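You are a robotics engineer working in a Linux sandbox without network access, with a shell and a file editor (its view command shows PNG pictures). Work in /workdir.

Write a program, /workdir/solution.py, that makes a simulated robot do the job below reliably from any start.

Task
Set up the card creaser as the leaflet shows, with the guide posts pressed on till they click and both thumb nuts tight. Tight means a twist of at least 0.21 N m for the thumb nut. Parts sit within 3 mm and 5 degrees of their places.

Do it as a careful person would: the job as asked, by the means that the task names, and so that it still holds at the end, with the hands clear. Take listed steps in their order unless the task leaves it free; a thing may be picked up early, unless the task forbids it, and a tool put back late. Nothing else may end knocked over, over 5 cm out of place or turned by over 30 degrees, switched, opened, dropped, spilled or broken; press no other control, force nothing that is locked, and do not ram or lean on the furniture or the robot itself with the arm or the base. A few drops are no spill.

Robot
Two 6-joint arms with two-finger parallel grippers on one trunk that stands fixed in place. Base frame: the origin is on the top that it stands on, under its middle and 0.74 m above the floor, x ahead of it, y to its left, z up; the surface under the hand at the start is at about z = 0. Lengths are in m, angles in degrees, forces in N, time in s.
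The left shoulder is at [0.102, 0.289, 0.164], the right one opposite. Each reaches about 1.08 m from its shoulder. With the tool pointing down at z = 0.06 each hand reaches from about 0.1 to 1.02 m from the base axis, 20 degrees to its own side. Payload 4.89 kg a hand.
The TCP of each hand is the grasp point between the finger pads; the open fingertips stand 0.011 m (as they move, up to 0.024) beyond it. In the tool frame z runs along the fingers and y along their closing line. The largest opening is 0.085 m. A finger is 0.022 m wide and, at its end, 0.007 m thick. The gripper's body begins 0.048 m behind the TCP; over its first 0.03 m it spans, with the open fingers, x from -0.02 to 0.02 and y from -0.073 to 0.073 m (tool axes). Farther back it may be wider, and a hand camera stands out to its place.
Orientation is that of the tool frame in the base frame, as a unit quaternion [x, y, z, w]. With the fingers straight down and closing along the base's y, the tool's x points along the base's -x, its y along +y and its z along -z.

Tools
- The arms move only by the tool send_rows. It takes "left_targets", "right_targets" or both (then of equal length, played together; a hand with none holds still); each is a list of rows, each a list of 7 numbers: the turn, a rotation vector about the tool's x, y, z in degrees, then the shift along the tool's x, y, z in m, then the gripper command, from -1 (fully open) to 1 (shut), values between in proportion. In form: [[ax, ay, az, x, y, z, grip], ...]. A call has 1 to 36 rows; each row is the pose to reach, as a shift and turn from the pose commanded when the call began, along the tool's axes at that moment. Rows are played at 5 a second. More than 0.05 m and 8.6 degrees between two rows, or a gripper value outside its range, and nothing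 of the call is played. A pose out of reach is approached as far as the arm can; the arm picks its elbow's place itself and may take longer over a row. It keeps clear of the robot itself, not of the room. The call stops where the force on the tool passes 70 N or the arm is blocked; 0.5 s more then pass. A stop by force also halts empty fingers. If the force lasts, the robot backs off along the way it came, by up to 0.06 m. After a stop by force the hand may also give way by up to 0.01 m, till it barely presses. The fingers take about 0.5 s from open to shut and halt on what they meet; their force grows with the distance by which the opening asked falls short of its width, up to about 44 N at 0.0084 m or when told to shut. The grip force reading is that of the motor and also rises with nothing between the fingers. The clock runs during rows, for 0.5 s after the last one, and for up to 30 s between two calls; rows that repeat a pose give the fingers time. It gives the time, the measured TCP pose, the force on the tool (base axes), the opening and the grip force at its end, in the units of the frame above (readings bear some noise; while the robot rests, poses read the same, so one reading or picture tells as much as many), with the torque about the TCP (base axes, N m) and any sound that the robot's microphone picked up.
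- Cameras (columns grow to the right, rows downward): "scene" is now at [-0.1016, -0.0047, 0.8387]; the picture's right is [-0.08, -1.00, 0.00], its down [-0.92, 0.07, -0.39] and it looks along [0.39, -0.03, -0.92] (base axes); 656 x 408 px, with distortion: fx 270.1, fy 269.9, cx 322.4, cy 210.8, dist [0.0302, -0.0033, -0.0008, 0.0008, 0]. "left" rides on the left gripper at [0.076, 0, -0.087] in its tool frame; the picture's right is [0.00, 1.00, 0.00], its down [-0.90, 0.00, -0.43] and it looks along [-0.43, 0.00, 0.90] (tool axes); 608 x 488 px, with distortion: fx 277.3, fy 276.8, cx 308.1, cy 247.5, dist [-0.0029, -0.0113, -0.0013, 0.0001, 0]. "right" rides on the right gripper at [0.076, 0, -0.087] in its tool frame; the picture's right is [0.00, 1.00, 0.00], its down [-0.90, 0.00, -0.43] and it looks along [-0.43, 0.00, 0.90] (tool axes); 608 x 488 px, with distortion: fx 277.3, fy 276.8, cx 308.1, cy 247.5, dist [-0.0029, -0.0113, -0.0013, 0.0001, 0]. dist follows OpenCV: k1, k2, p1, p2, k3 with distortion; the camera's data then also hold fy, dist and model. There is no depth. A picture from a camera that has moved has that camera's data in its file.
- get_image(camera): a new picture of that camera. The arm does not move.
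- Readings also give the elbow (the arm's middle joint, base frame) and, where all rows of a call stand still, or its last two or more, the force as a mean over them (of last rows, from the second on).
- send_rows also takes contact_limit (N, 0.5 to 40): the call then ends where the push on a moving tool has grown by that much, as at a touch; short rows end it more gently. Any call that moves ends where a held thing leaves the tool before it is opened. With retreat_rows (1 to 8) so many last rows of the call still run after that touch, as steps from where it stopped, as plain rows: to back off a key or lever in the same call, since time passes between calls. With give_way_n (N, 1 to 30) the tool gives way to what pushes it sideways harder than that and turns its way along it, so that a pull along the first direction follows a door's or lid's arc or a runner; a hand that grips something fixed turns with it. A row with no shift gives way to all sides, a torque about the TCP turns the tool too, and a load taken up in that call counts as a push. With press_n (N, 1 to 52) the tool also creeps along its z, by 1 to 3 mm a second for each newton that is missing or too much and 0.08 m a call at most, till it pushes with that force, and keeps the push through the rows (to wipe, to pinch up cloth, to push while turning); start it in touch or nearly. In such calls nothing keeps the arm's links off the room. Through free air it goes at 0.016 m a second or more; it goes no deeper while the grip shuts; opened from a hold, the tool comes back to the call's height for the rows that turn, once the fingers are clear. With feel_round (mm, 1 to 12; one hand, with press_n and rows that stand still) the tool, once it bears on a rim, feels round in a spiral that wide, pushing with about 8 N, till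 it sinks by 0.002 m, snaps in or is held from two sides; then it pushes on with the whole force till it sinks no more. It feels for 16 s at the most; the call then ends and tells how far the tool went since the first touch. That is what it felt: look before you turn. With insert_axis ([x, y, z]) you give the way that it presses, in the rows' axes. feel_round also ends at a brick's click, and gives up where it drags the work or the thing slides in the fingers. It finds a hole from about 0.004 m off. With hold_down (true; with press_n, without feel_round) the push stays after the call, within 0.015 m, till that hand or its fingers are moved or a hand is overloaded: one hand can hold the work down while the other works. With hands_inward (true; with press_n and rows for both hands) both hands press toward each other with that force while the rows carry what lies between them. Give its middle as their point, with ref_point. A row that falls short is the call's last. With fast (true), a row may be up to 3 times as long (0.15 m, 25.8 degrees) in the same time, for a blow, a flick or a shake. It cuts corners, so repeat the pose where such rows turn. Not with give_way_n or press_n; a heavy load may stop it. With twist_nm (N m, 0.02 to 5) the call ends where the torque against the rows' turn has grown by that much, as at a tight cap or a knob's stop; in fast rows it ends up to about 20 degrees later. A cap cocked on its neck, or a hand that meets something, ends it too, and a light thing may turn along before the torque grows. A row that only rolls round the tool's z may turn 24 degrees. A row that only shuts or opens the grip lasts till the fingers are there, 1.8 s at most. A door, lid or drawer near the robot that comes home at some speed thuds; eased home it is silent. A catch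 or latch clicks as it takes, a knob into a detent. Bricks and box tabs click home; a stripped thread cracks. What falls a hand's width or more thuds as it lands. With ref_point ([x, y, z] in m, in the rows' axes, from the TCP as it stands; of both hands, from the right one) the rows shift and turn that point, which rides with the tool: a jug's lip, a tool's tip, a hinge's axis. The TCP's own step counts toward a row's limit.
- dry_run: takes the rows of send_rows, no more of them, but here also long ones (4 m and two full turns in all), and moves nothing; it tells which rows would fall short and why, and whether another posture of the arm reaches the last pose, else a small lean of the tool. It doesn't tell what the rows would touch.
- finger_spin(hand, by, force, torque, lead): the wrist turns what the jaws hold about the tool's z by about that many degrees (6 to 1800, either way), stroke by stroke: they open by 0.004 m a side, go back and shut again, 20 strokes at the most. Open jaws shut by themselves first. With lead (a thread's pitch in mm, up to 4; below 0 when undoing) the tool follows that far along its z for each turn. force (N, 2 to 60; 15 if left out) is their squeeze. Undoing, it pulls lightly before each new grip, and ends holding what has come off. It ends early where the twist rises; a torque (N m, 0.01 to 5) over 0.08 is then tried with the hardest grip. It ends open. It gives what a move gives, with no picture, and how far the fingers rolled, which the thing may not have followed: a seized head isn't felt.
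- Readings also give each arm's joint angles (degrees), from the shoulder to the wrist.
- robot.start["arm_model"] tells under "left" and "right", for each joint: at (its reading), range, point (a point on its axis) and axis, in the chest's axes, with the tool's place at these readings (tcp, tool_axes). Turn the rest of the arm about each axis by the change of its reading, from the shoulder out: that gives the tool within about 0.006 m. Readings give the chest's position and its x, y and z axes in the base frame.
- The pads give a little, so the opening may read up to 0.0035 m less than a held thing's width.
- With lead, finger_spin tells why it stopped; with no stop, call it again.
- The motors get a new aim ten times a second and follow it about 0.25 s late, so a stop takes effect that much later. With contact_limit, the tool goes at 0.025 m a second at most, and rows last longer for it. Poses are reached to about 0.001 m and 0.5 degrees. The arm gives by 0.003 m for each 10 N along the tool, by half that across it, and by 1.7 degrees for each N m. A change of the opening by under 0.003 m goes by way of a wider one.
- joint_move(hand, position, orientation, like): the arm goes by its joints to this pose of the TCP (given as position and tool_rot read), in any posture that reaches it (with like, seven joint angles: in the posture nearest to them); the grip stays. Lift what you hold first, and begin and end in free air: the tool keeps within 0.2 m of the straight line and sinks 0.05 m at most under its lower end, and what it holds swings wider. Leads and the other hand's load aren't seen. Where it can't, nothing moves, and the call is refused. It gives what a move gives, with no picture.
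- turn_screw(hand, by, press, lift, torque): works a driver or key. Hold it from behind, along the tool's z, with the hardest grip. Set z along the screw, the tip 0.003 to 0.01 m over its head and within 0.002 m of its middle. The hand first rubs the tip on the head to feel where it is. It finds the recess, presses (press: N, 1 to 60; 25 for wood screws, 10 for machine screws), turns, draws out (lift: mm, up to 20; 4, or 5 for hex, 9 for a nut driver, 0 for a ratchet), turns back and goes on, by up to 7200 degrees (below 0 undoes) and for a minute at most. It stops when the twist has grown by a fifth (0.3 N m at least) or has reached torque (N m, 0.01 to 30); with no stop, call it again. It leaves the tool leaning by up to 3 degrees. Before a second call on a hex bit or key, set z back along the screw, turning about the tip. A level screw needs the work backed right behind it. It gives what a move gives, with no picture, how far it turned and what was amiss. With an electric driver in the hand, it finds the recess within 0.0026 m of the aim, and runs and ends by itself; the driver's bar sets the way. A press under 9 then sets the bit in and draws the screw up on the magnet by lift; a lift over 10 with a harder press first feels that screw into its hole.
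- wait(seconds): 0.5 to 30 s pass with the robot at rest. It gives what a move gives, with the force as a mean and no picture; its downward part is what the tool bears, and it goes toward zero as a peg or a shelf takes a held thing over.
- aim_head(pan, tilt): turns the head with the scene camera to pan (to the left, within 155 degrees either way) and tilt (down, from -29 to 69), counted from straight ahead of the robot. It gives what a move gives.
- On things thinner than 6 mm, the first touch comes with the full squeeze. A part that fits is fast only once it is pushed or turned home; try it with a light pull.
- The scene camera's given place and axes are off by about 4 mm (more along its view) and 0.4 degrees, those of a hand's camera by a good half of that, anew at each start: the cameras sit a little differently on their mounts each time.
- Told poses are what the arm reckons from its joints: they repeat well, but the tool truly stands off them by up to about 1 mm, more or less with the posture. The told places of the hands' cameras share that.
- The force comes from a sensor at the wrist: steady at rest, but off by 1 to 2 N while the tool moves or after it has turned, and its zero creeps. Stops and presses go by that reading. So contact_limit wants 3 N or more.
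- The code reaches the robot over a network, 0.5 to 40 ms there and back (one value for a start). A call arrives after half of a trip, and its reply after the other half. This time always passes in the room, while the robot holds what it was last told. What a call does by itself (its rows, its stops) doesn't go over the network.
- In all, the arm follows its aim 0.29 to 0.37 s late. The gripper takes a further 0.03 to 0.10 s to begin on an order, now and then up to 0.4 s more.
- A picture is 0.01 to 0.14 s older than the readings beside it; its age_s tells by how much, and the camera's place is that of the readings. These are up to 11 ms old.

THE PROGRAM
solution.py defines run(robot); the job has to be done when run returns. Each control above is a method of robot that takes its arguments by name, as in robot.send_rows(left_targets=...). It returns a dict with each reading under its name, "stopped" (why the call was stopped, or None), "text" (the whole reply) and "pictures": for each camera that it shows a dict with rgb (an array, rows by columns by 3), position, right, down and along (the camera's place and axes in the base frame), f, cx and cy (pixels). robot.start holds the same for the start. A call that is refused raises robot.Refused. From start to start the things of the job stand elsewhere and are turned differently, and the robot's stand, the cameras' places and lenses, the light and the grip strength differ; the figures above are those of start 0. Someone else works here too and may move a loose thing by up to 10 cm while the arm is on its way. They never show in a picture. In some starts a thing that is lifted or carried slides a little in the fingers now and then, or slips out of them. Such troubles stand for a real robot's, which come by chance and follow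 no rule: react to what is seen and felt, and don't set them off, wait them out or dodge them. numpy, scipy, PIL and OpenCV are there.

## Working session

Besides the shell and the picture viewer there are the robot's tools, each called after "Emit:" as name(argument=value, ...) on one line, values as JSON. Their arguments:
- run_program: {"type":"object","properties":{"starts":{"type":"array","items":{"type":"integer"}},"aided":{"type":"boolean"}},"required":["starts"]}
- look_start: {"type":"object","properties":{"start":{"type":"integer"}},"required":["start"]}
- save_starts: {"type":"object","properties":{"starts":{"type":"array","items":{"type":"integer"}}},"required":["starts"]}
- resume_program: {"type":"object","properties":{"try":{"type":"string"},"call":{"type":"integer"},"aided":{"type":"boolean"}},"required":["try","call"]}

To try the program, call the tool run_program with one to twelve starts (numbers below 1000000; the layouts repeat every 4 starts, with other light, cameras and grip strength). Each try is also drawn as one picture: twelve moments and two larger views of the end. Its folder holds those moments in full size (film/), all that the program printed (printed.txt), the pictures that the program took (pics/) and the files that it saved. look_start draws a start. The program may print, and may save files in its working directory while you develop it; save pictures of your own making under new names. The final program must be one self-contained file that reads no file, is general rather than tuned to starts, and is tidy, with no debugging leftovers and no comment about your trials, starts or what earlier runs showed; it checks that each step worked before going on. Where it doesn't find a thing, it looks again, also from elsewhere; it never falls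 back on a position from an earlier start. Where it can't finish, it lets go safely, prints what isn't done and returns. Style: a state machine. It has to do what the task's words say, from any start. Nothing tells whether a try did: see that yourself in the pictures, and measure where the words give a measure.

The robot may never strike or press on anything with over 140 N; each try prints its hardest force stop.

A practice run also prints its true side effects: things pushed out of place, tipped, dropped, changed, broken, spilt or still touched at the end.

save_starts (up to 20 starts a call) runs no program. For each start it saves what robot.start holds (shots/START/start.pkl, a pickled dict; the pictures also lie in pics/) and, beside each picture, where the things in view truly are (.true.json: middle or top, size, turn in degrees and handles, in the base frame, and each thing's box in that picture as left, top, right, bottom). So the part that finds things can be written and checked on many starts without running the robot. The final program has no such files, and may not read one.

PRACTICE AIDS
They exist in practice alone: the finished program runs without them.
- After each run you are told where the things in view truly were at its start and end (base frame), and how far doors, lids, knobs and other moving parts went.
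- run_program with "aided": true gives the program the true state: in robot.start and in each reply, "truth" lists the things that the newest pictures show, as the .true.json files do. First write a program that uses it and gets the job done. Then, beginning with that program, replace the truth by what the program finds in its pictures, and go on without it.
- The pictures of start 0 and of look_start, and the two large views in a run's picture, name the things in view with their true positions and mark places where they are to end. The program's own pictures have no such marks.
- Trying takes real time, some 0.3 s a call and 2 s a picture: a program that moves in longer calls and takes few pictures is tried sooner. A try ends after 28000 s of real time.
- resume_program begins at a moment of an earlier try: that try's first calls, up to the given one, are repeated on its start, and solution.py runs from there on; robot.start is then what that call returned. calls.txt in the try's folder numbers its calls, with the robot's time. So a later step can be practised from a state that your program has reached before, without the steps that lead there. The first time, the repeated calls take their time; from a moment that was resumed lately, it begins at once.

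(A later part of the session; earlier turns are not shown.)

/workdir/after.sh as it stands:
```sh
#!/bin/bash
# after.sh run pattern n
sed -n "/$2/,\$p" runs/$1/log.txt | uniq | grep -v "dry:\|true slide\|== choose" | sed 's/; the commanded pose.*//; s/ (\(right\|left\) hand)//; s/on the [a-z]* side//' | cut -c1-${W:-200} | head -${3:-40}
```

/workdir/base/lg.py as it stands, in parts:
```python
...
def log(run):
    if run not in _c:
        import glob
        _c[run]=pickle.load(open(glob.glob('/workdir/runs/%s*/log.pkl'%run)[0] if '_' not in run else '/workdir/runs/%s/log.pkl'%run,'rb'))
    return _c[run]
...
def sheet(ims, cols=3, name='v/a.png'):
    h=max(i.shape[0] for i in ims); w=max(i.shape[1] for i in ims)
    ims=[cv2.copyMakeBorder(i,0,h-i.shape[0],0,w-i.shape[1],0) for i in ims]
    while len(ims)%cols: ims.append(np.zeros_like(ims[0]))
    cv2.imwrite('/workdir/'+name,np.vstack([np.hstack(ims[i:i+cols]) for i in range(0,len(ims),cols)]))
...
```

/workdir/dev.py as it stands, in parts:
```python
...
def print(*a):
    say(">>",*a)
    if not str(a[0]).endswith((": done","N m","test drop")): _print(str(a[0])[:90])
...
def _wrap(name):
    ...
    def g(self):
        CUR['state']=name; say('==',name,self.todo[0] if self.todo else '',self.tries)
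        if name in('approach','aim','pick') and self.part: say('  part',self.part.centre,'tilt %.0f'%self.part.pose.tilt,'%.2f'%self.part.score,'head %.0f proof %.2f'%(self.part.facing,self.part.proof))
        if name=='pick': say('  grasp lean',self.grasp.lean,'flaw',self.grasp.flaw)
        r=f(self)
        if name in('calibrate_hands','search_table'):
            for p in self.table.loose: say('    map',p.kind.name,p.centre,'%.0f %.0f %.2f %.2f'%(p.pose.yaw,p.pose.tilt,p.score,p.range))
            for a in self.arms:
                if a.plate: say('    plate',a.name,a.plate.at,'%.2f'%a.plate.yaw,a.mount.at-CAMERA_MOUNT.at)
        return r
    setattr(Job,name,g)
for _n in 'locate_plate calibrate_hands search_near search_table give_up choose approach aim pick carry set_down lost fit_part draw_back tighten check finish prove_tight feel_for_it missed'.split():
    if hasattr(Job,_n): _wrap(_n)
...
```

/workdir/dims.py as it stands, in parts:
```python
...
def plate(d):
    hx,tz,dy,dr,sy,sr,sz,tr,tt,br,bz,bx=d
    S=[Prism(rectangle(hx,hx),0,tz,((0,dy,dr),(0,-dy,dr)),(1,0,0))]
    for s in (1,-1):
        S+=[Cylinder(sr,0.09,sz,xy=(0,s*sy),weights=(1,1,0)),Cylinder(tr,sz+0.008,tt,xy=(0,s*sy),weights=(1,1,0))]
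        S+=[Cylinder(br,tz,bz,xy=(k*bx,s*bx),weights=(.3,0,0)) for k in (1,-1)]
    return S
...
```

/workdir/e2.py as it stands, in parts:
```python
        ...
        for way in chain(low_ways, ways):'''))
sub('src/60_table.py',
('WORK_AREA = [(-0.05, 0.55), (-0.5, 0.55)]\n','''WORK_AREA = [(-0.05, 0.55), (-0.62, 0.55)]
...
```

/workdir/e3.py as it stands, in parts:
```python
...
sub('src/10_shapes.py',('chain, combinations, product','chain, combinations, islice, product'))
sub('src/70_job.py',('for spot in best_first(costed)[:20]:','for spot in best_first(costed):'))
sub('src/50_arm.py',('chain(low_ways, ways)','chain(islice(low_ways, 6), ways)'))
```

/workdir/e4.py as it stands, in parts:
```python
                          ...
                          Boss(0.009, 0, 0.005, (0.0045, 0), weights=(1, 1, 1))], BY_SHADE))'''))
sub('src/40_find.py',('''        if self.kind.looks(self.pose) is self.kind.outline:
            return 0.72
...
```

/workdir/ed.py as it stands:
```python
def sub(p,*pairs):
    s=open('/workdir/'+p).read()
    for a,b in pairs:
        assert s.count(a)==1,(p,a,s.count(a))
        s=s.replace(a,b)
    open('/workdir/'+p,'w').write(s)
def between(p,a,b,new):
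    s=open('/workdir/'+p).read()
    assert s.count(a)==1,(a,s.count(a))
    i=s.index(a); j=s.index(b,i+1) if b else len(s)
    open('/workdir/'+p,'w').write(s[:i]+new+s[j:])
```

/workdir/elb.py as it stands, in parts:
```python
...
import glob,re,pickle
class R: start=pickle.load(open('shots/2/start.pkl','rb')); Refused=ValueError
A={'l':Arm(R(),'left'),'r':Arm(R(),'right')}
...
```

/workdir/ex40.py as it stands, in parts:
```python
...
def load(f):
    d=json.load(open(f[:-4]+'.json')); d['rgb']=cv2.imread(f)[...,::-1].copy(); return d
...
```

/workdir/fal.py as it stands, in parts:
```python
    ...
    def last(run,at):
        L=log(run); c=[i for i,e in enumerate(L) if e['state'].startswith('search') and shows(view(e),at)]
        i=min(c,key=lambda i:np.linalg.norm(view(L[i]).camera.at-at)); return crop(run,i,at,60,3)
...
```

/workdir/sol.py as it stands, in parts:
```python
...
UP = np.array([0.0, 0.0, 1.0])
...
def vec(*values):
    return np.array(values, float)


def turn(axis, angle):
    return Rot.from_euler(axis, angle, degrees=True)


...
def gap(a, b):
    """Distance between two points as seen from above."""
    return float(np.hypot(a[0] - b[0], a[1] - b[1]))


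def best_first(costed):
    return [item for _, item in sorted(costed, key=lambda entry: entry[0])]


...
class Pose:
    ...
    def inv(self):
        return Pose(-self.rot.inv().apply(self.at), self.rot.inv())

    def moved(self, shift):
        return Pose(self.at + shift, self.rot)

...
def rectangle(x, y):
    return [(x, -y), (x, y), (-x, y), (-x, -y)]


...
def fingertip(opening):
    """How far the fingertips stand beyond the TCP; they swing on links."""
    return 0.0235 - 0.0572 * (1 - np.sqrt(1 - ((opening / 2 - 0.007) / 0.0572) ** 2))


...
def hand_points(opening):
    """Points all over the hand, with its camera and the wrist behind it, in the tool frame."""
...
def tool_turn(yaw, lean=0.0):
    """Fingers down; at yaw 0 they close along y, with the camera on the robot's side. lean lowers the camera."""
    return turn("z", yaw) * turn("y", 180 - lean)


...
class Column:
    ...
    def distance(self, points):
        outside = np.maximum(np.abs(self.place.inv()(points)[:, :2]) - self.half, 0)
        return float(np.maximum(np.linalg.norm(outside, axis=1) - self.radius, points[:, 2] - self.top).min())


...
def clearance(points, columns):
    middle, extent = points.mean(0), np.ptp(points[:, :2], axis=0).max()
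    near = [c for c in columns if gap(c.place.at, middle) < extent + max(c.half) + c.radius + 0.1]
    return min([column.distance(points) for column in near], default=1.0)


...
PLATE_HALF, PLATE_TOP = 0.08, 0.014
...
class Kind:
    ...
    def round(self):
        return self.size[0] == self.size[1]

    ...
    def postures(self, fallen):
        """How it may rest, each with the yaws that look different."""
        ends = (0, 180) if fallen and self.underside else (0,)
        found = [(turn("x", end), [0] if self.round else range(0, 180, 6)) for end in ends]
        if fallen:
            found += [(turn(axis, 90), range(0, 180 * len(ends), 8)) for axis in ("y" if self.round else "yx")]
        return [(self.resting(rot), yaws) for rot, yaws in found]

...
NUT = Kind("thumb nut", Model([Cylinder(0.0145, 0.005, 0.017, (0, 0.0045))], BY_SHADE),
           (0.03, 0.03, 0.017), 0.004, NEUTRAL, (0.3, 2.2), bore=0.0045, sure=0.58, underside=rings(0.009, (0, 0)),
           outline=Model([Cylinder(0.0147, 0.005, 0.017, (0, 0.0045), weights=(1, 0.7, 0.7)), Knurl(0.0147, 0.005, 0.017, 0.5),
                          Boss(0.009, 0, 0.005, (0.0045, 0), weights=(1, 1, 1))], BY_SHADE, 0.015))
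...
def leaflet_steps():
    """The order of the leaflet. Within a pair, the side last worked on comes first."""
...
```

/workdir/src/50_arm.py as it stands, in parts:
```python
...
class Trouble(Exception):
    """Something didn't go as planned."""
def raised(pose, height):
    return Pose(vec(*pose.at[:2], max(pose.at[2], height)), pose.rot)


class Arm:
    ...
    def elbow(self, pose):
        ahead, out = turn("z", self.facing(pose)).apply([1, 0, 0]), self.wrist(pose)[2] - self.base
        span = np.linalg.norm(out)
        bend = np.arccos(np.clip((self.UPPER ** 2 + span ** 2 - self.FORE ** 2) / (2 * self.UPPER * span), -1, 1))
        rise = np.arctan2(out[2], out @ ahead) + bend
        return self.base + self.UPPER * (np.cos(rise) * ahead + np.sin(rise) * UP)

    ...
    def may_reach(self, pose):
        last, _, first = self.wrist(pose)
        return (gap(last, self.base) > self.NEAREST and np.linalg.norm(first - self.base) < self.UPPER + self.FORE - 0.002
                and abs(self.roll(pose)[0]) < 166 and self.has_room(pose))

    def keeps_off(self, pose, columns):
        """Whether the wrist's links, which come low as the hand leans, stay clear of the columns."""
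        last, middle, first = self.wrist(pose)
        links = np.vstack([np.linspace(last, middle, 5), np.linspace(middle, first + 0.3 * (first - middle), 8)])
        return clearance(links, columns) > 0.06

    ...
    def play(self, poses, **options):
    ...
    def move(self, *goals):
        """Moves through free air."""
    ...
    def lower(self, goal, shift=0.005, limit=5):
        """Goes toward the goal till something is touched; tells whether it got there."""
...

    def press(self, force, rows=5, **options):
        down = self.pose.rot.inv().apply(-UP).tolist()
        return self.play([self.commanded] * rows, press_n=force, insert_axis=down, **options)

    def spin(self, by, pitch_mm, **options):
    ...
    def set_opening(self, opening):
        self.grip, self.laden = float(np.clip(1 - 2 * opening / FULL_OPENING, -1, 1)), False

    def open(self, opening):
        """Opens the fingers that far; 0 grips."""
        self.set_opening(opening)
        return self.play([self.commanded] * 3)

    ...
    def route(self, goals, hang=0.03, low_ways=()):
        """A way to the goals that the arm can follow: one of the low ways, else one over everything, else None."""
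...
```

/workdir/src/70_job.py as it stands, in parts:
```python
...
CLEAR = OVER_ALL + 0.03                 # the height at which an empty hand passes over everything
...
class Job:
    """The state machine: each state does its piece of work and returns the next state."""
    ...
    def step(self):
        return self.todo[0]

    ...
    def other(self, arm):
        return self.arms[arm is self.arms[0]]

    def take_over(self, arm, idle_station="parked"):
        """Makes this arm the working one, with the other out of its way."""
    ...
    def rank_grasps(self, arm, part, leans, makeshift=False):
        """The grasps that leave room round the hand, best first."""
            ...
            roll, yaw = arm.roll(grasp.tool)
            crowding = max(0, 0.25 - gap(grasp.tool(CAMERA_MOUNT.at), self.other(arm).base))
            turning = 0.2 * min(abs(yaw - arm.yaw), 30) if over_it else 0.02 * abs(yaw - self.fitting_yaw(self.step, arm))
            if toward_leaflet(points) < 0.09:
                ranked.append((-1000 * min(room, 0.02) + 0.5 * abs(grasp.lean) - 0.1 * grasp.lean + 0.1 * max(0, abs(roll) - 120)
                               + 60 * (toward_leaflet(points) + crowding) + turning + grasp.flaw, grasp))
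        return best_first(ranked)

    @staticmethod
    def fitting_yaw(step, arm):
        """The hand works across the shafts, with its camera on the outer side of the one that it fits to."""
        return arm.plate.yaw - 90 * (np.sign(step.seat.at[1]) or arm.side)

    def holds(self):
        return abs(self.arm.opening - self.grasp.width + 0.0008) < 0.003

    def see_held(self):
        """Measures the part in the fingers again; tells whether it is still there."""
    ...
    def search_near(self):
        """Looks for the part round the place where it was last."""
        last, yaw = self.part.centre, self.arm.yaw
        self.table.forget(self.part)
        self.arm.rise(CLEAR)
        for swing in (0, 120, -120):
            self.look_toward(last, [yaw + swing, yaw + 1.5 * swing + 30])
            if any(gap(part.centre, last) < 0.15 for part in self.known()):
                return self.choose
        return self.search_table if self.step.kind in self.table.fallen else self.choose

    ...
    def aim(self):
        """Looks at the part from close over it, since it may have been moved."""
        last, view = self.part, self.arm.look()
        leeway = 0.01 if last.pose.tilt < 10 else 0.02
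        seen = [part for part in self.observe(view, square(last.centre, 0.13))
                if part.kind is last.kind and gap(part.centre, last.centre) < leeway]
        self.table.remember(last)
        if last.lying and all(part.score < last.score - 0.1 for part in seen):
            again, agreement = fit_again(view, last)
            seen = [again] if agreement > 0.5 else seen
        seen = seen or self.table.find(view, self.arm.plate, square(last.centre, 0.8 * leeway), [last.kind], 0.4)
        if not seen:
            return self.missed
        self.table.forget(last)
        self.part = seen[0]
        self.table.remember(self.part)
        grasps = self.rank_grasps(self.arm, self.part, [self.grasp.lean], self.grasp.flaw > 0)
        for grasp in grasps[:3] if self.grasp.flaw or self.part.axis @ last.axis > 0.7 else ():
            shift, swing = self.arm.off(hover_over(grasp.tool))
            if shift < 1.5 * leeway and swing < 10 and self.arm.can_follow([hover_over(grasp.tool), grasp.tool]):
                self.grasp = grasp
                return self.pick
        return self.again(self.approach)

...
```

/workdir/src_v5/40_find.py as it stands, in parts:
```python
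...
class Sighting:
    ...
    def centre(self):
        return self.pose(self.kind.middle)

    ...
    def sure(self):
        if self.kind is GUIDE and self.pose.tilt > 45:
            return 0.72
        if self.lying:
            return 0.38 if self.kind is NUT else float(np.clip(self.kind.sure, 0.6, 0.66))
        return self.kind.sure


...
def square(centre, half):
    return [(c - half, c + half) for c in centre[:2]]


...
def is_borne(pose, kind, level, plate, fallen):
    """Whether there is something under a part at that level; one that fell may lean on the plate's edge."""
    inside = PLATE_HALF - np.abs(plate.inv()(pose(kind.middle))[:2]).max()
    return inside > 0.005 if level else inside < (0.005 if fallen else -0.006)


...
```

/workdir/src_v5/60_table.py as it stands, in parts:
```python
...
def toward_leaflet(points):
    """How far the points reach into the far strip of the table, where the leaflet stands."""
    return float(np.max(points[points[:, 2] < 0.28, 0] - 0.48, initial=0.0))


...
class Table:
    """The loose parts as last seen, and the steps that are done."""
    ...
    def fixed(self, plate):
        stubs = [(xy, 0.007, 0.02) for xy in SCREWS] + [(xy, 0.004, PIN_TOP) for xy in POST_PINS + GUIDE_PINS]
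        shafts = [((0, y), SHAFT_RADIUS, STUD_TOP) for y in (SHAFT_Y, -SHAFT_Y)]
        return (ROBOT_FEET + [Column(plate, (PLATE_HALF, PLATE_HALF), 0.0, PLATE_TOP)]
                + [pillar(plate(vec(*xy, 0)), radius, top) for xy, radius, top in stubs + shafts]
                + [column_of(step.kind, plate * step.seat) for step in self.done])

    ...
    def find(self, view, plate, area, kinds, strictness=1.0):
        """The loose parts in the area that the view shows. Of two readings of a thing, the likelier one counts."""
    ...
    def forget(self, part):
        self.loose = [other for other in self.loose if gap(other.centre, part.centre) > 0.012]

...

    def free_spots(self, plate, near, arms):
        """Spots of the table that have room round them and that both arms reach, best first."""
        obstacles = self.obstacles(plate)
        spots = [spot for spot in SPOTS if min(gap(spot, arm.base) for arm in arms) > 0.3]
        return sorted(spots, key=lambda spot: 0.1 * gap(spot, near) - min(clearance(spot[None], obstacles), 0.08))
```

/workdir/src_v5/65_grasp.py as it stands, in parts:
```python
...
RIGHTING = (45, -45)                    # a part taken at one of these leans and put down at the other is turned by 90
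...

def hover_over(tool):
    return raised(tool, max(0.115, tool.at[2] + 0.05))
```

```bash
cd /workdir && python3 drops.py 024; W=210 ./after.sh 024_start40 "slipped out" 70; grep -c "true slide" runs/024*/log.txt runs/021*/log.txt; grep -c "== set_down" runs/024*/log.txt runs/021*/log.txt
```

```text
024_start3 natural blue spacer from [0.27 0.11 0.29] r=0.06 to (array([0.325, 0.245, 0.014]), 'tilt 90', 'went 0.15')
024_start40 natural thumb nut from [ 0.21 -0.08  0.23] r=0.13 to (array([0.21 , 0.011, 0.023]), 'tilt 0', 'went 0.09')
024_start46 natural blue spacer from [0.3  0.21 0.15] r=0.17 to (array([0.414, 0.293, 0.014]), 'tilt 90', 'went 0.14')
>> thumb nut : it slipped out of the fingers
  #455 874.7 l 3  [0.21, -0.0787, 0.2278] yaw 89.6 tilt 0.4 F [3.1, 2.4, 2.87] Tz -0.21 w 0.038 
== search_near thumb nut  2
  #456 875.6 l 1  [0.2101, -0.0784, 0.245] yaw 89.7 tilt 0.3 F [2.9, 2.7, 2.8] Tz -0.22 w 0.038 
  #458 876.6 l 2  [0.1647, -0.096, 0.25] yaw 89.7 tilt 0.4 F [3.7, 2.8, 2.9] Tz -0.21 w 0.0853 
  #460 pic 72
== approach thumb nut  3
  part [0.2115 0.013  0.0225] tilt 180 0.70 head 0 proof 1.05
>> thumb nut : no hand can get at it
== approach thumb nut  5
  part [ 0.1698 -0.0202  0.029 ] tilt 90 0.39 head -1 proof -0.01
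  #462 891.6 l 13  [0.426, 0.4106, 0.3785] yaw 20.0 tilt 0.4 F [0.9, 1.0, 1.2] Tz -0.1 w 0.0853 
  #463 897.6 r 27  [0.4253, -0.4106, 0.3783] yaw -20.0 tilt 0.3 F [-0.6, 0.1, 0.7] Tz 0.03 w 0.0848 
  #465 901.3 r 14  [0.1695, -0.0203, 0.1161] yaw -0.7 tilt 0.2 F [-0.8, 0.1, 0.9] Tz 0.02 w 0.038 
== aim thumb nut  5
  part [ 0.1698 -0.0202  0.029 ] tilt 90 0.39 head -1 proof -0.01
  #467 pic 73
  JUDGE [-0.0055  0.0169  0.    ] 0.17
== approach thumb nut  6
  part [ 0.1807 -0.0232  0.029 ] tilt 90 0.25 head 83 proof -0.00
  #469 907.1 r 17  [0.1809, -0.023, 0.1147] yaw 83.0 tilt 0.4 F [-2.0, 0.4, 1.3] Tz 0.03 w 0.038 
== aim thumb nut  6
  part [ 0.1807 -0.0232  0.029 ] tilt 90 0.25 head 83 proof -0.00
  #471 pic 74
  JUDGE [-0.3249  0.0232  0.    ] 0.25
== approach thumb nut  7
  part [ 0.171  -0.0158  0.029 ] tilt 90 0.26 head -0 proof -0.02
  #473 912.9 r 17  [0.1723, -0.0159, 0.1149] yaw -0.6 tilt 0.2 F [-1.0, -0.1, 1.1] Tz 0.01 w 0.038 
== aim thumb nut  7
  part [ 0.171  -0.0158  0.029 ] tilt 90 0.26 head -0 proof -0.02
  #475 pic 75
  JUDGE [-0.0008  0.0296  0.    ] 0.24
== approach thumb nut  8
  part [ 0.1869 -0.0229  0.029 ] tilt 90 0.26 head 92 proof 0.02
  #477 918.2 r 14  [0.4258, -0.4106, 0.3797] yaw -20.0 tilt 0.3 F [-0.6, -0.2, 0.7] Tz -0.01 w 0.038 
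  #478 924.1 r 26  [-0.095, -0.1925, 0.6995] yaw 95.3 tilt 0.2 F [-2.1, 0.2, 1.2] Tz 0.02 w 0.038 
  #480 927.9 l 15  [0.1862, -0.0263, 0.1161] yaw 92.1 tilt 14.8 F [3.0, 1.9, 3.5] Tz -0.07 w 0.046 
== aim thumb nut  8
  part [ 0.1869 -0.0229  0.029 ] tilt 90 0.26 head 92 proof 0.02
  #482 pic 76
  JUDGE [-1.1034 -0.0568  0.    ] 0.32
== approach thumb nut  9
  part [ 0.1735 -0.022   0.029 ] tilt 90 0.28 head -3 proof 0.06
  #484 933.4 l 15  [0.4263, 0.4105, 0.3798] yaw 19.8 tilt 0.2 F [1.3, 0.6, 1.3] Tz -0.1 w 0.046 
  #485 939.4 r 27  [0.4254, -0.4113, 0.3799] yaw -20.0 tilt 0.3 F [-0.5, 0.1, 0.5] Tz 0.02 w 0.038 
  #487 942.9 r 14  [0.1745, -0.022, 0.1149] yaw -3.6 tilt 0.3 F [-0.5, 0.4, 0.9] Tz 0.03 w 0.046 
== aim thumb nut  9
  part [ 0.1735 -0.022   0.029 ] tilt 90 0.28 head -3 proof 0.06
  #489 pic 77
  JUDGE [-0.0845 -1.0348  0.    ] 0.03
== approach thumb nut  10
  part [ 0.1806 -0.0239  0.029 ] tilt 90 0.20 head 89 proof -0.02
  #491 948.9 r 18  [0.1811, -0.0227, 0.1143] yaw 89.4 tilt 0.3 F [-1.8, 0.5, 1.2] Tz 0.02 w 0.046 
== aim thumb nut  10
  part [ 0.1806 -0.0239  0.029 ] tilt 90 0.20 head 89 proof -0.02
  #493 pic 78
  JUDGE [ 1.8317 -0.0298  0.    ] 0.3
== approach thumb nut  11
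  part [ 0.1719 -0.014   0.029 ] tilt 90 0.30 head -0 proof 0.01
  #495 954.8 r 17  [0.4249, -0.4107, 0.3798] yaw -20.2 tilt 0.2 F [-0.7, 0.4, 0.6] Tz 0.0 w 0.046 
  #496 960.7 r 26  [-0.0958, -0.1927, 0.6988] yaw 94.9 tilt 0.3 F [-1.7, 0.2, 1.3] Tz 0.01 w 0.046 
  #498 964.3 l 15  [0.1685, -0.0142, 0.1143] yaw -0.1 tilt 14.8 F [1.1, 0.5, 1.0] Tz -0.08 w 0.038 
== aim thumb nut  11
  part [ 0.1719 -0.014   0.029 ] tilt 90 0.30 head -0 proof 0.01
  #500 pic 79
  JUDGE [-0.0024  0.6677  0.    ] 0.49
== approach thumb nut  12
  part [ 0.178 -0.023  0.029] tilt 90 0.25 head 93 proof 0.02
  #502 969.9 l 15  [0.4258, 0.4098, 0.3794] yaw 19.9 tilt 0.2 F [1.4, 0.7, 1.2] Tz -0.1 w 0.038 
  #503 976.0 r 27  [0.4258, -0.4103, 0.3809] yaw -20.0 tilt 0.2 F [-0.2, 0.4, 0.4] Tz 0.0 w 0.046 
runs/024_start1/log.txt:7
runs/024_start3/log.txt:5
runs/024_start40/log.txt:1
runs/024_start46/log.txt:7
runs/021_start1/log.txt:3
runs/021_start3/log.txt:15
runs/021_start40/log.txt:2
runs/021_start46/log.txt:1
runs/024_start1/log.txt:0
runs/024_start3/log.txt:1
runs/024_start40/log.txt:0
runs/024_start46/log.txt:2
runs/021_start1/log.txt:1
runs/021_start3/log.txt:8
runs/021_start40/log.txt:0
runs/021_start46/log.txt:0
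```

```bash
cd /workdir && for r in 024_start40 024_start3 024_start46 021_start46 021_start40 021_start1 021_start3; do echo $r; grep -v "true slide\|dry:\|pic \|JUDGE\|HELD" runs/$r/log.txt | grep -B5 "slipped out" | grep "^  #" | cut -c1-230 | sed 's/ F \[.*Tz/ /; s/; the commanded.*//'; done
```

```text
024_start40
  #452 866.1 l 3  [0.12, -0.2129, 0.0268] yaw -30.0 tilt 0.0  0.01 w 0.0296 
  #454 873.3 l 36  [0.21, -0.0786, 0.2279] yaw 89.7 tilt 0.4  -0.2 w 0.0247 ['stopped in row 33 (left hand): the held thing left the tool
024_start3
  #246 408.1 l 3  [0.3526, 0.3896, 0.0714] yaw -89.8 tilt 0.1  0.0 w 0.0281 
  #248 414.1 l 26  [0.2667, 0.1067, 0.2868] yaw -90.2 tilt 0.2  -0.01 w 0.0231 ['heard: thud', 'stopped in row 26 (left hand): the held thing left the tool
024_start46
  #259 416.8 l 3  [0.3704, 0.2979, 0.0711] yaw -90.2 tilt 0.2  0.0 w 0.0279 
  #261 419.5 l 22  [0.3042, 0.2063, 0.1519] yaw -90.0 tilt 0.5  -0.01 w 0.0229 ['stopped in row 11 (left hand): the held thing left the tool
021_start46
  #452 664.8 r 3  [0.1038, 0.2736, 0.027] yaw 104.8 tilt 0.1  -0.01 w 0.0292 
  #454 667.0 r 36  [0.1636, 0.2076, 0.069] yaw 104.8 tilt 0.3  -0.02 w 0.0 ['stopped in row 8 (right hand): the held thing left the tool
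021_start40
  #343 535.9 l 3  [0.361, 0.0605, 0.0258] yaw 179.9 tilt 0.4  0.01 w 0.0273 
  #345 542.2 l 27  [0.257, 0.075, 0.2406] yaw -90.2 tilt 0.3  -0.05 w 0.0 ['heard: thud', 'stopped in row 27 (left hand): the held thing left the tool
  #470 874.0 l 3  [0.1199, -0.2129, 0.0271] yaw -30.0 tilt 0.1  0.0 w 0.0296 
  #472 876.1 l 36  [0.1642, -0.1463, 0.0685] yaw -30.0 tilt 0.3  0.0 w 0.0 ['stopped in row 8 (left hand): the held thing left the tool
021_start1
  #55 100.3 r 3  [0.2653, -0.1971, 0.0458] yaw -90.2 tilt 0.1  0.0 w 0.02 
  #57 106.8 r 36  [0.2696, -0.1099, 0.1271] yaw 59.0 tilt 0.2  -0.04 w 0.0 ['heard: thud', 'stopped in row 30 (right hand): the held thing left the tool
  #231 361.9 r 3  [0.2702, 0.2768, 0.0235] yaw 45.0 tilt 0.3  0.01 w 0.0496 
  #233 364.4 r 35  [0.2699, 0.2051, 0.1155] yaw 45.0 tilt 0.3  0.01 w 0.0 ['stopped in row 10 (right hand): the held thing left the tool
  #513 943.4 l 3  [0.1706, -0.2942, 0.0266] yaw -105.1 tilt 0.1  0.01 w 0.0296 
  #515 947.8 l 36  [0.2398, -0.1098, 0.0686] yaw -59.3 tilt 0.2  -0.02 w 0.0 ['stopped in row 18 (left hand): the held thing left the tool
021_start3
  #54 104.7 r 3  [0.3505, -0.2193, 0.0453] yaw 90.0 tilt 0.2  -0.01 w 0.0201 
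  #56 112.8 r 36  [0.3559, -0.0693, 0.1259] yaw -100.4 tilt 0.5  0.15 w 0.0 ['stopped in row 36 (right hand): the held thing left the tool
  #513 756.3 l 3  [0.3305, 0.2794, 0.0267] yaw -90.0 tilt 0.2  0.0 w 0.029 
  #515 759.1 l 20  [0.2699, 0.1899, 0.0908] yaw -89.8 tilt 0.3  0.01 w 0.0 ['stopped in row 11 (left hand): the held thing left the tool
  #539 787.4 l 36  [0.2158, 0.2151, 0.2499] yaw 18.5 tilt 39.2  -0.01 w 0.029 ['the left forearm leant on something, up to 42 N', 'hardest press of base, trunk or arm so far: 41 N', 'stopped in row 14 (left h
  #547 797.3 l 32  [0.3842, 0.1752, 0.0449] yaw 108.1 tilt 45.0  0.9 w 0.0 ['heard: thud', 'hardest press of base, trunk or arm so far: 41 N']
  #585 851.5 l 36  [0.3895, 0.2972, 0.2509] yaw -72.4 tilt 34.7  -0.01 w 0.0 ['heard: thud', 'hardest press of base, trunk or arm so far: 41 N', 'stopped in row 16 (left hand): the held thing left the tool; t
  #633 1071.2 l 3  [0.1065, -0.2031, 0.0265] yaw -30.3 tilt 0.3  0.0 w 0.029 ['hardest press of base, trunk or arm so far: 41 N']
  #635 1078.6 l 36  [0.2163, -0.0603, 0.241] yaw 89.8 tilt 0.3  0.09 w 0.0 ['heard: thud', 'hardest press of base, trunk or arm so far: 41 N', 'stopped in row 34 (left hand): the held thing left the tool; th
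```

```bash
cd /workdir && cat > p2.py <<'E'
from ed import *
sub('src/65_grasp.py',
("""def hover_over(tool):""","""def touches_of(part, toward):
    \"\"\"Poses and leans of the shut hand with a fingertip on the part's top: on its middle, or toward one side.\"\"\"
    top = vec(*part.centre[:2], part.pose(part.kind.corners())[:, 2].max())
    for yaw, lean, share in product(range(-180, 180, 15), range(-45, 46, 15), (0,) if part.lying else (0, 0.25)):
        rot, edge = tool_turn(yaw, lean), vec(0.011 * np.sign(lean), 0, fingertip(0))
        yield Pose(top + share * part.kind.size[1] * toward - rot.apply(edge), rot), lean


def hover_over(tool):"""))
sub('src/60_table.py',
("""    def free_spots(self""","""    def ways_out(self, plate, part):
        \"\"\"Shifts by which a hemmed-in part can slide to where it has more room, best first.\"\"\"
        corners = part.pose(part.kind.corners())
        floor = corners[:, 2].min()
        columns = [column for column in self.obstacles(plate, but=part) if column.top > floor + 0.002]
        tall = [column for column in columns if column.top > floor + 0.015]
        costed = []
        for bearing, length in product(range(0, 360, 15), (0.02, 0.035, 0.05)):
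            shift = turn("z", bearing).apply([length, 0, 0])
            swept = np.vstack([corners + share * shift for share in (0.25, 0.5, 0.75, 1)])
            gain = clearance((part.centre + shift)[None], tall) - clearance(part.centre[None], tall)
            if (gain > 0.005 and is_borne(part.pose.moved(shift), part.kind, floor > 0.007, plate, False)
                    and all(column.distance(swept) > min(column.distance(corners), 0) - 0.002 for column in columns)):
                costed.append((-gain, shift))
        return best_first(costed)

    def free_spots(self"""))
sub('src/50_arm.py',
("""    def press(self, force, rows=5, **options):
        down = self.pose.rot.inv().apply(-UP).tolist()
        return self.play([self.commanded] * rows, press_n=force, insert_axis=down, **options)
""","""    def press(self, force, rows=5, shift=0.0, **options):
        \"\"\"Presses straight down, standing still or sliding by the shift.\"\"\"
        down = self.pose.rot.inv().apply(-UP).tolist()
        poses = [self.commanded.moved(share * shift) for share in np.arange(1, rows + 1) / rows]
        return self.play(poses, press_n=force, insert_axis=down, **options)
"""))
sub('src/40_find.py',("return 0.38 if self.kind is NUT","return 0.42 if self.kind is NUT"))
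sub('src/70_job.py',
("""        self.table.forget(self.part)
        raise Trouble("no hand can get at it")
""","""        return self.drag_out

    def drag_out(self):
        \"\"\"Draws a part that no hand can get round into the open, with a fingertip pressed on its top.\"\"\"
        part, by_nearness = self.part, sorted(self.arms, key=lambda arm: gap(arm.base, self.part.centre))
        self.table.forget(part)
        for shift, arm in product(self.table.ways_out(self.arm.plate, part)[:4], by_nearness):
            for tool in self.rank_touches(arm, shift)[:8]:
                self.take_over(arm, "parked" if arm is by_nearness[0] else "tucked")
                way = arm.route([hover_over(tool), tool, tool.moved(shift), raised(tool.moved(shift), CLEAR)])
                if way:
                    arm.set_opening(0)
                    arm.move(*way[:-3])
                    if not arm.lower(tool.moved(-UP * 0.008)) and arm.pose.at[2] < tool.at[2] + 0.008:
                        arm.press(5, 15, shift)
                    return self.search_near
        raise Trouble("no hand can get at it")
"""),
("""    @staticmethod
    def fitting_yaw""","""    def rank_touches(self, arm, shift):
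        \"\"\"The poses from which a fingertip can slide the part by the shift with room round the hand, best first.\"\"\"
        obstacles, ranked = self.table.obstacles(arm.plate, but=self.part), []
        for tool, lean in touches_of(self.part, shift / np.linalg.norm(shift)):
            poses = [tool.moved(share * shift - UP * 0.002) for share in (0, 0.5, 1)]
            if all(arm.may_reach(pose) and arm.keeps_off(pose, obstacles) for pose in poses[::2]):
                points = np.vstack([pose(hand_points(0.0)) for pose in poses])
                room = clearance(points, obstacles)
                if room > 0.002 and toward_leaflet(points) < 0.09:
                    ranked.append((-1000 * min(room, 0.008) + 0.1 * abs(lean), tool))
        return best_first(ranked)

    @staticmethod
    def fitting_yaw"""),
("""        seen = seen or self.table.find(view, self.arm.plate, square(last.centre, 0.8 * leeway), [last.kind], 0.4)
""","""        seen = seen or self.table.find(view, self.arm.plate, square(last.centre, 0.8 * leeway), [last.kind],
                                       0.75 if last.lying else 0.4)
"""))
sub('dev.py',("feel_for_it missed","feel_for_it missed drag_out"),("name in('approach','aim','pick')","name in('approach','aim','pick','drag_out')"))
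E
python3 p2.py && ./build.sh && cat > cover.py <<'E'
from lg import *
import time,collections
class R: start=pickle.load(open('shots/2/start.pkl','rb')); Refused=ValueError
j=Job(R()); plate=Pose(vec(0.245,0.05,0))
for a in j.arms: a.plate=plate
from elb import elbow
print(j.arms[1].elbow(Pose(vec(0.2158,0.2151,0.2499),tool_turn(18.5,39.2))))
steps=leaflet_steps(); rng=np.random.default_rng(1); ims=[]
def solids(nd,z):  # true obstacles lower than z
    T=Table(); T.done=[s for s in steps[:nd] if s.seat.at[2]<z]; return [c for c in T.fixed(plate) if c.top>0.015]
for nd,post in ((15,0),(15,2),(12,0),(7,1),(4,1),(1,2)):
    j.table.done=steps[:nd]; j.todo=steps[nd:]; k=j.step.kind; im=np.full((340,340,3),255,np.uint8); C=collections.Counter(); t0=time.time()
    px=lambda p:(int(170-(p[1]-0.05)*2000),int(170-(p[0]-0.245)*2000))
    for c in j.table.fixed(plate)[3:]:
        if c.radius: cv2.circle(im,px(c.place.at),int(c.radius*2000),(0,0,0))
        else: cv2.polylines(im,[np.array([px(c.place(vec(*q,0))) for q in rectangle(*c.half)])],True,(0,0,0))
    while sum(C.values())<30:
        rest=k.postures(True)[post][0]; pose=Pose(plate.at+vec(*rng.uniform(-0.073,0.073,2),PLATE_TOP),turn('z',rng.uniform(0,360)))*rest
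        cs=pose(k.corners()); cs=np.vstack([cs,(cs+pose(k.middle))/2,(cs[::2]+cs[1::2])/2,pose(k.middle)[None]]); cs[:,2]=0.015
        if clearance(cs,solids(nd,pose(k.corners())[:,2].max()))<0: continue
        j.part=p=Sighting(k,pose,1); r='none'
        if any(j.rank_grasps(a,p,l) for a in j.arms for l in ((RIGHTING,) if post else ())+((0,),(15,-15,30,-30))): r='grasp'
        elif any(j.rank_grasps(a,p,range(-45,46,15),True) for a in j.arms): r='make'
        elif any(j.rank_touches(a,s) for s in j.table.ways_out(plate,p)[:4] for a in j.arms): r='drag'
        elif not j.table.ways_out(plate,p): r='noway'
        C[r]+=1; col=dict(grasp=(0,160,0),make=(255,0,0),drag=(0,160,255),none=(0,0,255),noway=(255,0,255))[r]
        cv2.circle(im,px(p.centre),4,col,-1)
        if p.lying: cv2.line(im,px(pose.at),px(pose(UP*k.height)),col)
    print(k.name,post,dict(C),'%.0fs'%(time.time()-t0),flush=True); cv2.putText(im,k.name,(3,14),0,0.45,(0,0,255),1); ims.append(im)
sheet(ims,3)
E
time python3 cover.py
```

```text
[-0.09    0.6397  0.4954]
thumb nut 0 {'grasp': 16, 'none': 7, 'drag': 3, 'make': 3, 'noway': 1} 188s
thumb nut 2 {'grasp': 5, 'make': 14, 'none': 10, 'drag': 1} 82s
yellow spacer 0 {'grasp': 16, 'none': 8, 'make': 3, 'noway': 2, 'drag': 1} 190s
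blue spacer 1 {'none': 5, 'grasp': 13, 'make': 11, 'noway': 1} 32s
red spacer 1 {'grasp': 14, 'make': 8, 'drag': 2, 'none': 5, 'noway': 1} 35s
guide post 2 {'grasp': 22, 'make': 6, 'drag': 2} 6s
real	8m53.542s
user	8m49.693s
sys	0m0.258s
```

View /workdir/v/a.png

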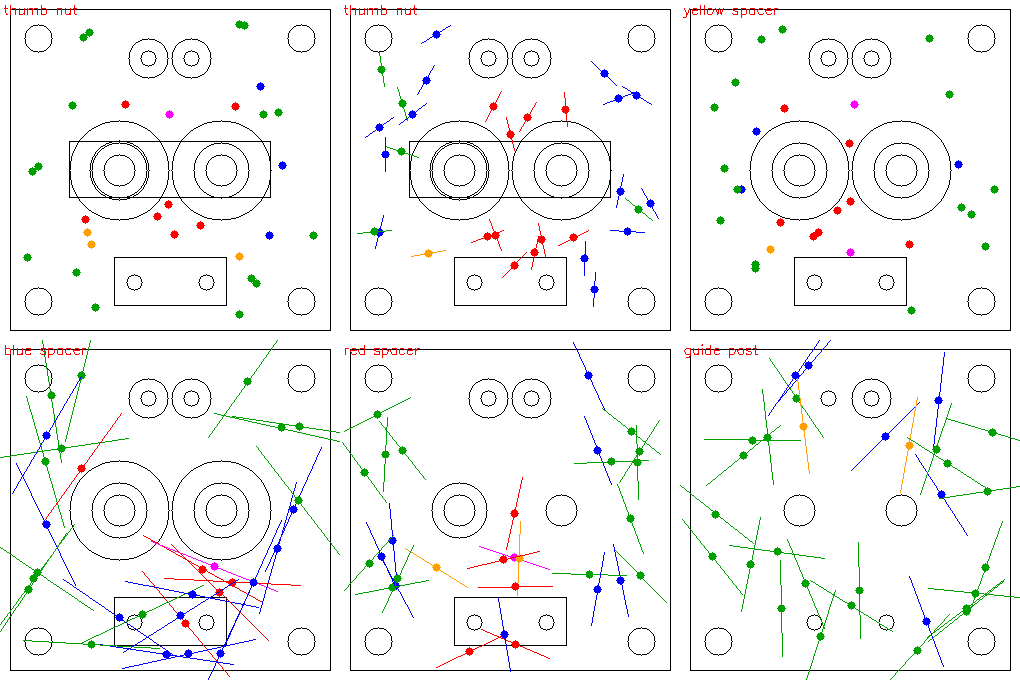

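```bash
cd /workdir && cat > p2.py <<'E'
from ed import *
sub('src/65_grasp.py',
("(0,) if part.lying else (0, 0.25))","(0,) if part.lying else (0, 0.35))"))
E
python3 p2.py; ./build.sh; cat > cover2.py <<'E'
from lg import *
import time
class R: start=pickle.load(open('shots/2/start.pkl','rb')); Refused=ValueError
j=Job(R()); plate=Pose(vec(0.245,0.05,0))
for a in j.arms: a.plate=plate
steps=leaflet_steps(); j.table.done=steps[:15]; j.todo=steps[15:]
for xy in ((0.2115,0.013),(0.22,0.092),(0.278,0.072),(0.277,0.017),(0.275,0.03),(0.273,0.05),(0.217,0.035),(0.215,0.02),(0.245,-0.005)):
    j.part=p=Sighting(NUT,Pose(vec(*xy,PLATE_TOP)),1); t0=time.time(); W=j.table.ways_out(plate,p)
    print(xy,len(W),[(np.round(s[:2],3).tolist(),[len(j.rank_touches(a,s)) for a in j.arms]) for s in W[:4]],'%.1fs'%(time.time()-t0))
E
python3 cover2.py
```

```text
(0.2115, 0.013) 10 [([-0.009, -0.034], [0, 2]), ([-0.0, -0.035], [0, 2]), ([-0.01, -0.017], [6, 8]), ([-0.005, -0.019], [2, 2])] 12.9s
(0.22, 0.092) 13 [([-0.043, 0.025], [2, 0]), ([-0.017, 0.03], [1, 0]), ([-0.014, 0.014], [1, 0]), ([-0.017, 0.01], [2, 0])] 12.1s
(0.278, 0.072) 10 [([0.013, 0.048], [0, 0]), ([0.018, 0.03], [0, 0]), ([0.0, 0.05], [0, 0]), ([0.009, 0.034], [0, 0])] 12.5s
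(0.277, 0.017) 14 [([0.035, -0.035], [4, 4]), ([0.009, -0.034], [0, 0]), ([0.014, -0.014], [4, 4]), ([-0.0, -0.035], [0, 0])] 12.5s
(0.275, 0.03) 10 [([0.013, -0.048], [0, 0]), ([0.018, -0.03], [0, 0]), ([-0.0, -0.05], [0, 0]), ([0.025, -0.025], [0, 0])] 12.5s
(0.273, 0.05) 0 [] 0.1s
(0.217, 0.035) 7 [([-0.013, -0.048], [0, 0]), ([-0.0, -0.05], [0, 0]), ([-0.009, -0.034], [0, 0]), ([-0.018, -0.03], [0, 0])] 12.8s
(0.215, 0.02) 9 [([-0.009, -0.034], [0, 0]), ([-0.0, -0.035], [0, 0]), ([-0.01, -0.017], [0, 0]), ([-0.005, -0.019], [0, 0])] 12.7s
(0.245, -0.005) 20 [([-0.03, -0.018], [0, 0]), ([0.03, -0.018], [0, 0]), ([-0.034, -0.009], [0, 0]), ([0.034, -0.009], [0, 0])] 12.6s
```

```bash
cd /workdir && cat > p2.py <<'E'
from ed import *
between('src/70_job.py',"    def rank_touches(","    @staticmethod\n    def fitting_yaw",'''    def rank_touches(self, arm, shift):
        """The poses from which a fingertip can slide the part by the shift with room round the hand, best first."""
        obstacles, hand, ranked = self.table.obstacles(arm.plate, but=self.part), hand_points(0.0), []
        for tool, lean in touches_of(self.part, shift / np.linalg.norm(shift)):
            poses = [tool.moved(share * shift - UP * 0.002) for share in (0, 0.5, 1)]
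            if all(arm.may_reach(pose) and clearance(pose(hand), obstacles) > 0.001 and arm.keeps_off(pose, obstacles)
                   and toward_leaflet(pose(hand)) < 0.09 for pose in poses):
                ranked.append((-1000 * min(clearance(tool(hand), obstacles), 0.008) + 0.1 * abs(lean), tool))
        return best_first(ranked)

''')
sub('src/70_job.py',("ways_out(self.arm.plate, part)[:4]","ways_out(self.arm.plate, part)[:10]"))
E
python3 p2.py; grep -n -A16 "def rank_touches" src/70_job.py | tail -8; cat > mkres.py <<'E'
# mkres.py RUN NDONE X Y [station_right station_left arm] -> hook_res.py : resume with the part lost near X Y
from lg import *
run,nd,x,y=sys.argv[1],int(sys.argv[2]),float(sys.argv[3]),float(sys.argv[4]); arm=sys.argv[5]; idle=sys.argv[6]
L=log(run); c={n:[e for e in L if e['cam']==n and e.get('plate')][-1] for n in ('right','left')}
f=lambda q:'Pose(vec(*%s),Rot.from_quat(%s))'%(np.array(q[0]).tolist(),np.array(q[1]).tolist())
open('hook_res.py','w').write(f'''

def HOOK(j):
    R,L=j.arms; R.plate,R.mount,L.plate,L.mount={f(c['right']['plate'])},{f(c['right']['mount'])},{f(c['left']['plate'])},{f(c['left']['mount'])}
    j.arm=j.arms[{int(arm=='left')}]; j.other(j.arm).station={idle!r}; j.table.done,j.todo=j.todo[:{nd}],j.todo[{nd}:]
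    j.table.fallen.add(j.step.kind); j.part=Sighting(j.step.kind,Pose(vec({x},{y},0)),0.0); j.locate_plate=j.search_near
''')
E
./build.sh; python3 mkres.py 024_start40 15 0.16 -0.14 left tucked; ./build.sh dev.py hook_res.py; sed -n '450,460p' runs/024_start40/calls.txt | cut -c1-150
```

```text
128-
129-    @staticmethod
130-    def fitting_yaw(step, arm):
131-        """The hand works across the shafts, with its camera on the outer side of the one that it fits to."""
132-        return arm.plate.yaw - 90 * (np.sign(step.seat.at[1]) or arm.side)
133-
134-    def holds(self):
135-        return abs(self.arm.opening - self.grasp.width + 0.0008) < 0.003
450 864.4 s wait
451 864.4 s get_image
452 866.1 s send_rows
453 866.3 s dry_run
454 873.3 s send_rows
455 874.7 s send_rows
456 875.6 s send_rows
457 875.6 s dry_run
458 876.6 s send_rows
459 877.6 s wait
460 877.7 s get_image
```

Emit:
resume_program(try="024_start40", call=455, aided=true)

```text
start 40: the program ran to its end; ended at 1536 s after 338 calls; force stops 0; side effects: none; picture: runs/025_start40/film.png
truly, at the start (base frame, m): red spacer middle [0.313, 0.21, 0.019], turned -97.0 degrees; ridged wheel middle [0.114, 0.239, 0.007], turned -68.0 degrees; blue spacer middle [0.338, 0.328, 0.034], turned -90.0 degrees; ridged wheel middle [0.276, 0.272, 0.007], turned -84.0 degrees; yellow spacer middle [0.361, 0.061, 0.009], turned -104.0 degrees; red spacer middle [0.084, -0.046, 0.019], turned -122.0 degrees; grooved wheel middle [0.068, -0.119, 0.007], turned -103.0 degrees; blue spacer middle [0.302, -0.308, 0.034], turned -114.0 degrees; grooved wheel middle [0.216, -0.203, 0.007], turned -121.0 degrees; yellow spacer middle [0.295, -0.111, 0.009], turned -122.0 degrees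; card guide middle [0.44, 0.125, 0.023], turned -105.0 degrees; bridge bar middle [0.424, -0.14, 0.006], turned -115.0 degrees; guide post middle [0.199, 0.246, 0.024], turned -89.0 degrees; guide post middle [0.343, -0.232, 0.024], turned -93.0 degrees; thumb nut middle [0.12, -0.213, 0.009], turned -70.0 degrees; leaflet middle [0.646, -0.035, 0.133], turned -93.0 degrees
truly, at the end (base frame, m): ridged wheel middle [0.245, 0.075, 0.14], turned 143.0 degrees; blue spacer middle [0.245, 0.075, 0.099], turned -90.0 degrees; ridged wheel middle [0.245, 0.075, 0.058], turned 143.0 degrees; yellow spacer middle [0.245, 0.075, 0.156], turned -15.0 degrees; red spacer middle [0.245, 0.025, 0.032], turned -161.0 degrees; grooved wheel middle [0.245, 0.025, 0.14], turned -102.0 degrees; blue spacer middle [0.245, 0.025, 0.099], turned -113.0 degrees; grooved wheel middle [0.245, 0.025, 0.058], turned -126.0 degrees; yellow spacer middle [0.245, 0.025, 0.156], turned -122.0 degrees; card guide middle [0.189, 0.05, 0.037], turned -92.0 degrees; bridge bar middle [0.245, 0.049, 0.172], turned -90.0 degrees; guide post middle [0.301, 0.061, 0.038], turned -49.0 degrees; thumb nut middle [0.245, 0.075, 0.186], turned 60.0 degrees; thumb nut middle [0.217, 0.019, 0.023], turned 51.0 degrees
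thumb nut on the black side: no hand can get at it
thumb nut on the black side: no hand can get at it
thumb nut on the black side: no hand can get at it
thumb nut on the black side: no hand can get at it
thumb nut on the black side: no hand can get at it
thumb nut on the black side: no hand can get at it
not done: thumb nut on the black side
```

```bash
cd /workdir && W=220 ./after.sh 025_start40 "== search_near" 60
```

```text
== search_near thumb nut  0
  #1 876.2 l 1  [0.2099, -0.0785, 0.2448] yaw 89.7 tilt 0.4 F [3.1, 2.3, 2.6] Tz -0.21 w 0.0853 
  #3 877.5 l 3  [0.1597, -0.0907, 0.25] yaw 89.7 tilt 0.4 F [3.4, 2.7, 2.8] Tz -0.21 w 0.0853 
  #5 pic 0
  #7 886.7 l 31  [0.1164, -0.1653, 0.2501] yaw -150.3 tilt 0.3 F [-2.3, -1.0, -2.6] Tz 0.16 w 0.0853 
  #9 pic 1
  #11 893.0 l 16  [0.2026, -0.1652, 0.2495] yaw -30.1 tilt 0.2 F [-0.3, 0.2, -0.1] Tz -0.01 w 0.0853 
  #13 pic 2
== search_table thumb nut  0
  #15 899.0 l 15  [0.4262, 0.4102, 0.3803] yaw 19.8 tilt 0.5 F [1.4, 0.8, 1.4] Tz -0.08 w 0.0853 
  #16 905.0 r 27  [0.425, -0.4108, 0.3804] yaw -20.1 tilt 0.3 F [-0.3, 0.3, 1.1] Tz 0.01 w 0.0848 
  #18 907.3 r 8  [0.3816, -0.0813, 0.2494] yaw -43.5 tilt 0.1 F [-0.1, -0.2, 0.5] Tz 0.01 w 0.0848 
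  #20 pic 3
  #22 911.1 r 4  [0.3642, -0.2435, 0.2498] yaw -67.7 tilt 0.4 F [-0.6, 0.7, 0.7] Tz 0.01 w 0.0848 
  #24 pic 4
  #26 915.4 r 6  [0.1613, -0.098, 0.2505] yaw -86.4 tilt 0.1 F [0.7, 0.0, 0.2] Tz 0.01 w 0.0848 
  #28 pic 5
  #30 920.6 r 10  [0.4259, -0.4106, 0.3801] yaw -20.3 tilt 0.3 F [-0.3, 0.1, 0.5] Tz 0.0 w 0.0848 
  #31 926.7 r 26  [-0.0952, -0.1935, 0.6999] yaw 94.9 tilt 0.0 F [-1.6, -0.1, 1.3] Tz 0.01 w 0.0848 
  #33 930.9 l 17  [0.1424, -0.2444, 0.2482] yaw -109.0 tilt 0.5 F [-1.9, -1.2, -1.9] Tz 0.11 w 0.0853 
  #35 pic 6
  #37 937.3 l 17  [0.4265, 0.4098, 0.3814] yaw 19.9 tilt 0.2 F [1.3, 0.8, 0.8] Tz -0.1 w 0.0853 
  #38 943.4 r 27  [0.4254, -0.41, 0.3797] yaw -19.7 tilt 0.2 F [-0.2, -0.3, 0.8] Tz 0.01 w 0.0848 
  #40 945.4 l 7  [0.3846, 0.1642, 0.2489] yaw 39.3 tilt 0.5 F [2.2, 1.5, 1.8] Tz -0.12 w 0.0853 
  #42 pic 7
  #44 949.4 l 4  [0.3675, 0.3122, 0.2503] yaw 64.7 tilt 0.0 F [2.7, 1.2, 2.2] Tz -0.17 w 0.0853 
  #46 pic 8
  #48 957.4 l 25  [0.1239, 0.0964, 0.2501] yaw -133.9 tilt 0.3 F [-1.8, -1.4, -2.6] Tz 0.14 w 0.0853 
  #50 pic 9
  #52 964.4 l 20  [0.4259, 0.4103, 0.3798] yaw 20.2 tilt 0.3 F [1.2, 1.1, 0.9] Tz -0.09 w 0.0853 
  #53 970.2 l 26  [-0.0946, 0.1927, 0.6993] yaw -94.9 tilt 0.3 F [-1.0, -1.1, -1.9] Tz 0.09 w 0.0853 
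  #55 974.6 r 18  [0.1409, 0.3147, 0.2487] yaw 111.6 tilt 0.3 F [-2.3, -0.5, 0.8] Tz 0.01 w 0.0848 
  #57 pic 10
  #59 981.2 r 18  [0.4254, -0.4099, 0.3803] yaw -20.0 tilt 0.4 F [-0.6, 0.1, 0.5] Tz 0.0 w 0.0848 
  #60 987.2 l 27  [0.4253, 0.4105, 0.38] yaw 20.0 tilt 0.3 F [1.5, 1.1, 1.1] Tz -0.07 w 0.0853 
  #62 989.5 r 8  [0.3729, -0.4865, 0.2499] yaw -76.7 tilt 0.2 F [0.4, 0.6, 0.5] Tz 0.01 w 0.0848 
  #64 pic 11
  #66 994.1 r 8  [0.4249, -0.4098, 0.3804] yaw -19.8 tilt 0.3 F [-0.4, 0.4, -0.1] Tz 0.0 w 0.0848 
  #68 996.1 l 7  [0.3773, 0.4348, 0.2499] yaw 71.0 tilt 0.1 F [3.1, 1.6, 2.2] Tz -0.16 w 0.0853 
  #70 pic 12
    map thumb nut [0.2107 0.0082 0.0225] 0 180 0.85 0.35
    plate right [0.2454 0.0501 0.    ] -0.20 [ 0.0019 -0.0016 -0.0033]
    plate left [0.2448 0.0498 0.    ] -0.11 [-0.0022  0.0002  0.0033]
== approach thumb nut  1
  part [0.2107 0.0082 0.0225] tilt 180 0.85 head 0 proof 1.10
== drag_out thumb nut  1
  part [0.2107 0.0082 0.0225] tilt 180 0.85 head 0 proof 1.10
  #72 1014.8 l 29  [0.2052, -0.0093, 0.1146] yaw -90.2 tilt 45.2 F [-2.0, -0.4, -2.0] Tz -0.07 w 0.0 
  #73 1018.2 l 14 {'contact_limit': 5} [0.2047, -0.0098, 0.0555] yaw -90.1 tilt 44.9 F [0.3, -0.6, 1.6] Tz 0.0 w 0.0 ['stopped in row 14: TOUCH']
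  #74 1019.2 l 2 {'contact_limit': 5} [0.2048, -0.0094, 0.0556] yaw -90.2 tilt 44.9 F [0.4, -0.3, 2.1] Tz -0.01 w 0.0 ['stopped in row 2: TOUCH']
  #75 1022.9 l 15 {'press_n': 5} [0.1946, -0.0267, 0.0423] yaw -90.1 tilt 44.9 F [-0.3, 0.3, 0.3] Tz -0.04 w 0.0 
== search_near thumb nut  1
  #76 1024.5 l 5  [0.1949, -0.027, 0.2447] yaw -90.1 tilt 44.7 F [-0.4, 0.4, 0.1] Tz -0.04 w 0.0 
  #78 1027.2 l 7  [0.2106, -0.0414, 0.2502] yaw -90.0 tilt 0.4 F [-0.2, -0.7, 0.4] Tz -0.02 w 0.0853 
  #80 pic 13
== approach thumb nut  2
  part [0.2117 0.0115 0.0225] tilt 0 0.84 head 0 proof 1.00
== drag_out thumb nut  2
  part [0.2117 0.0115 0.0225] tilt 0 0.84 head 0 proof 1.00
  #82 1041.9 l 9  [0.2096, -0.0068, 0.1151] yaw -89.8 tilt 45.2 F [-0.2, 0.6, 0.5] Tz -0.02 w 0.0 
```

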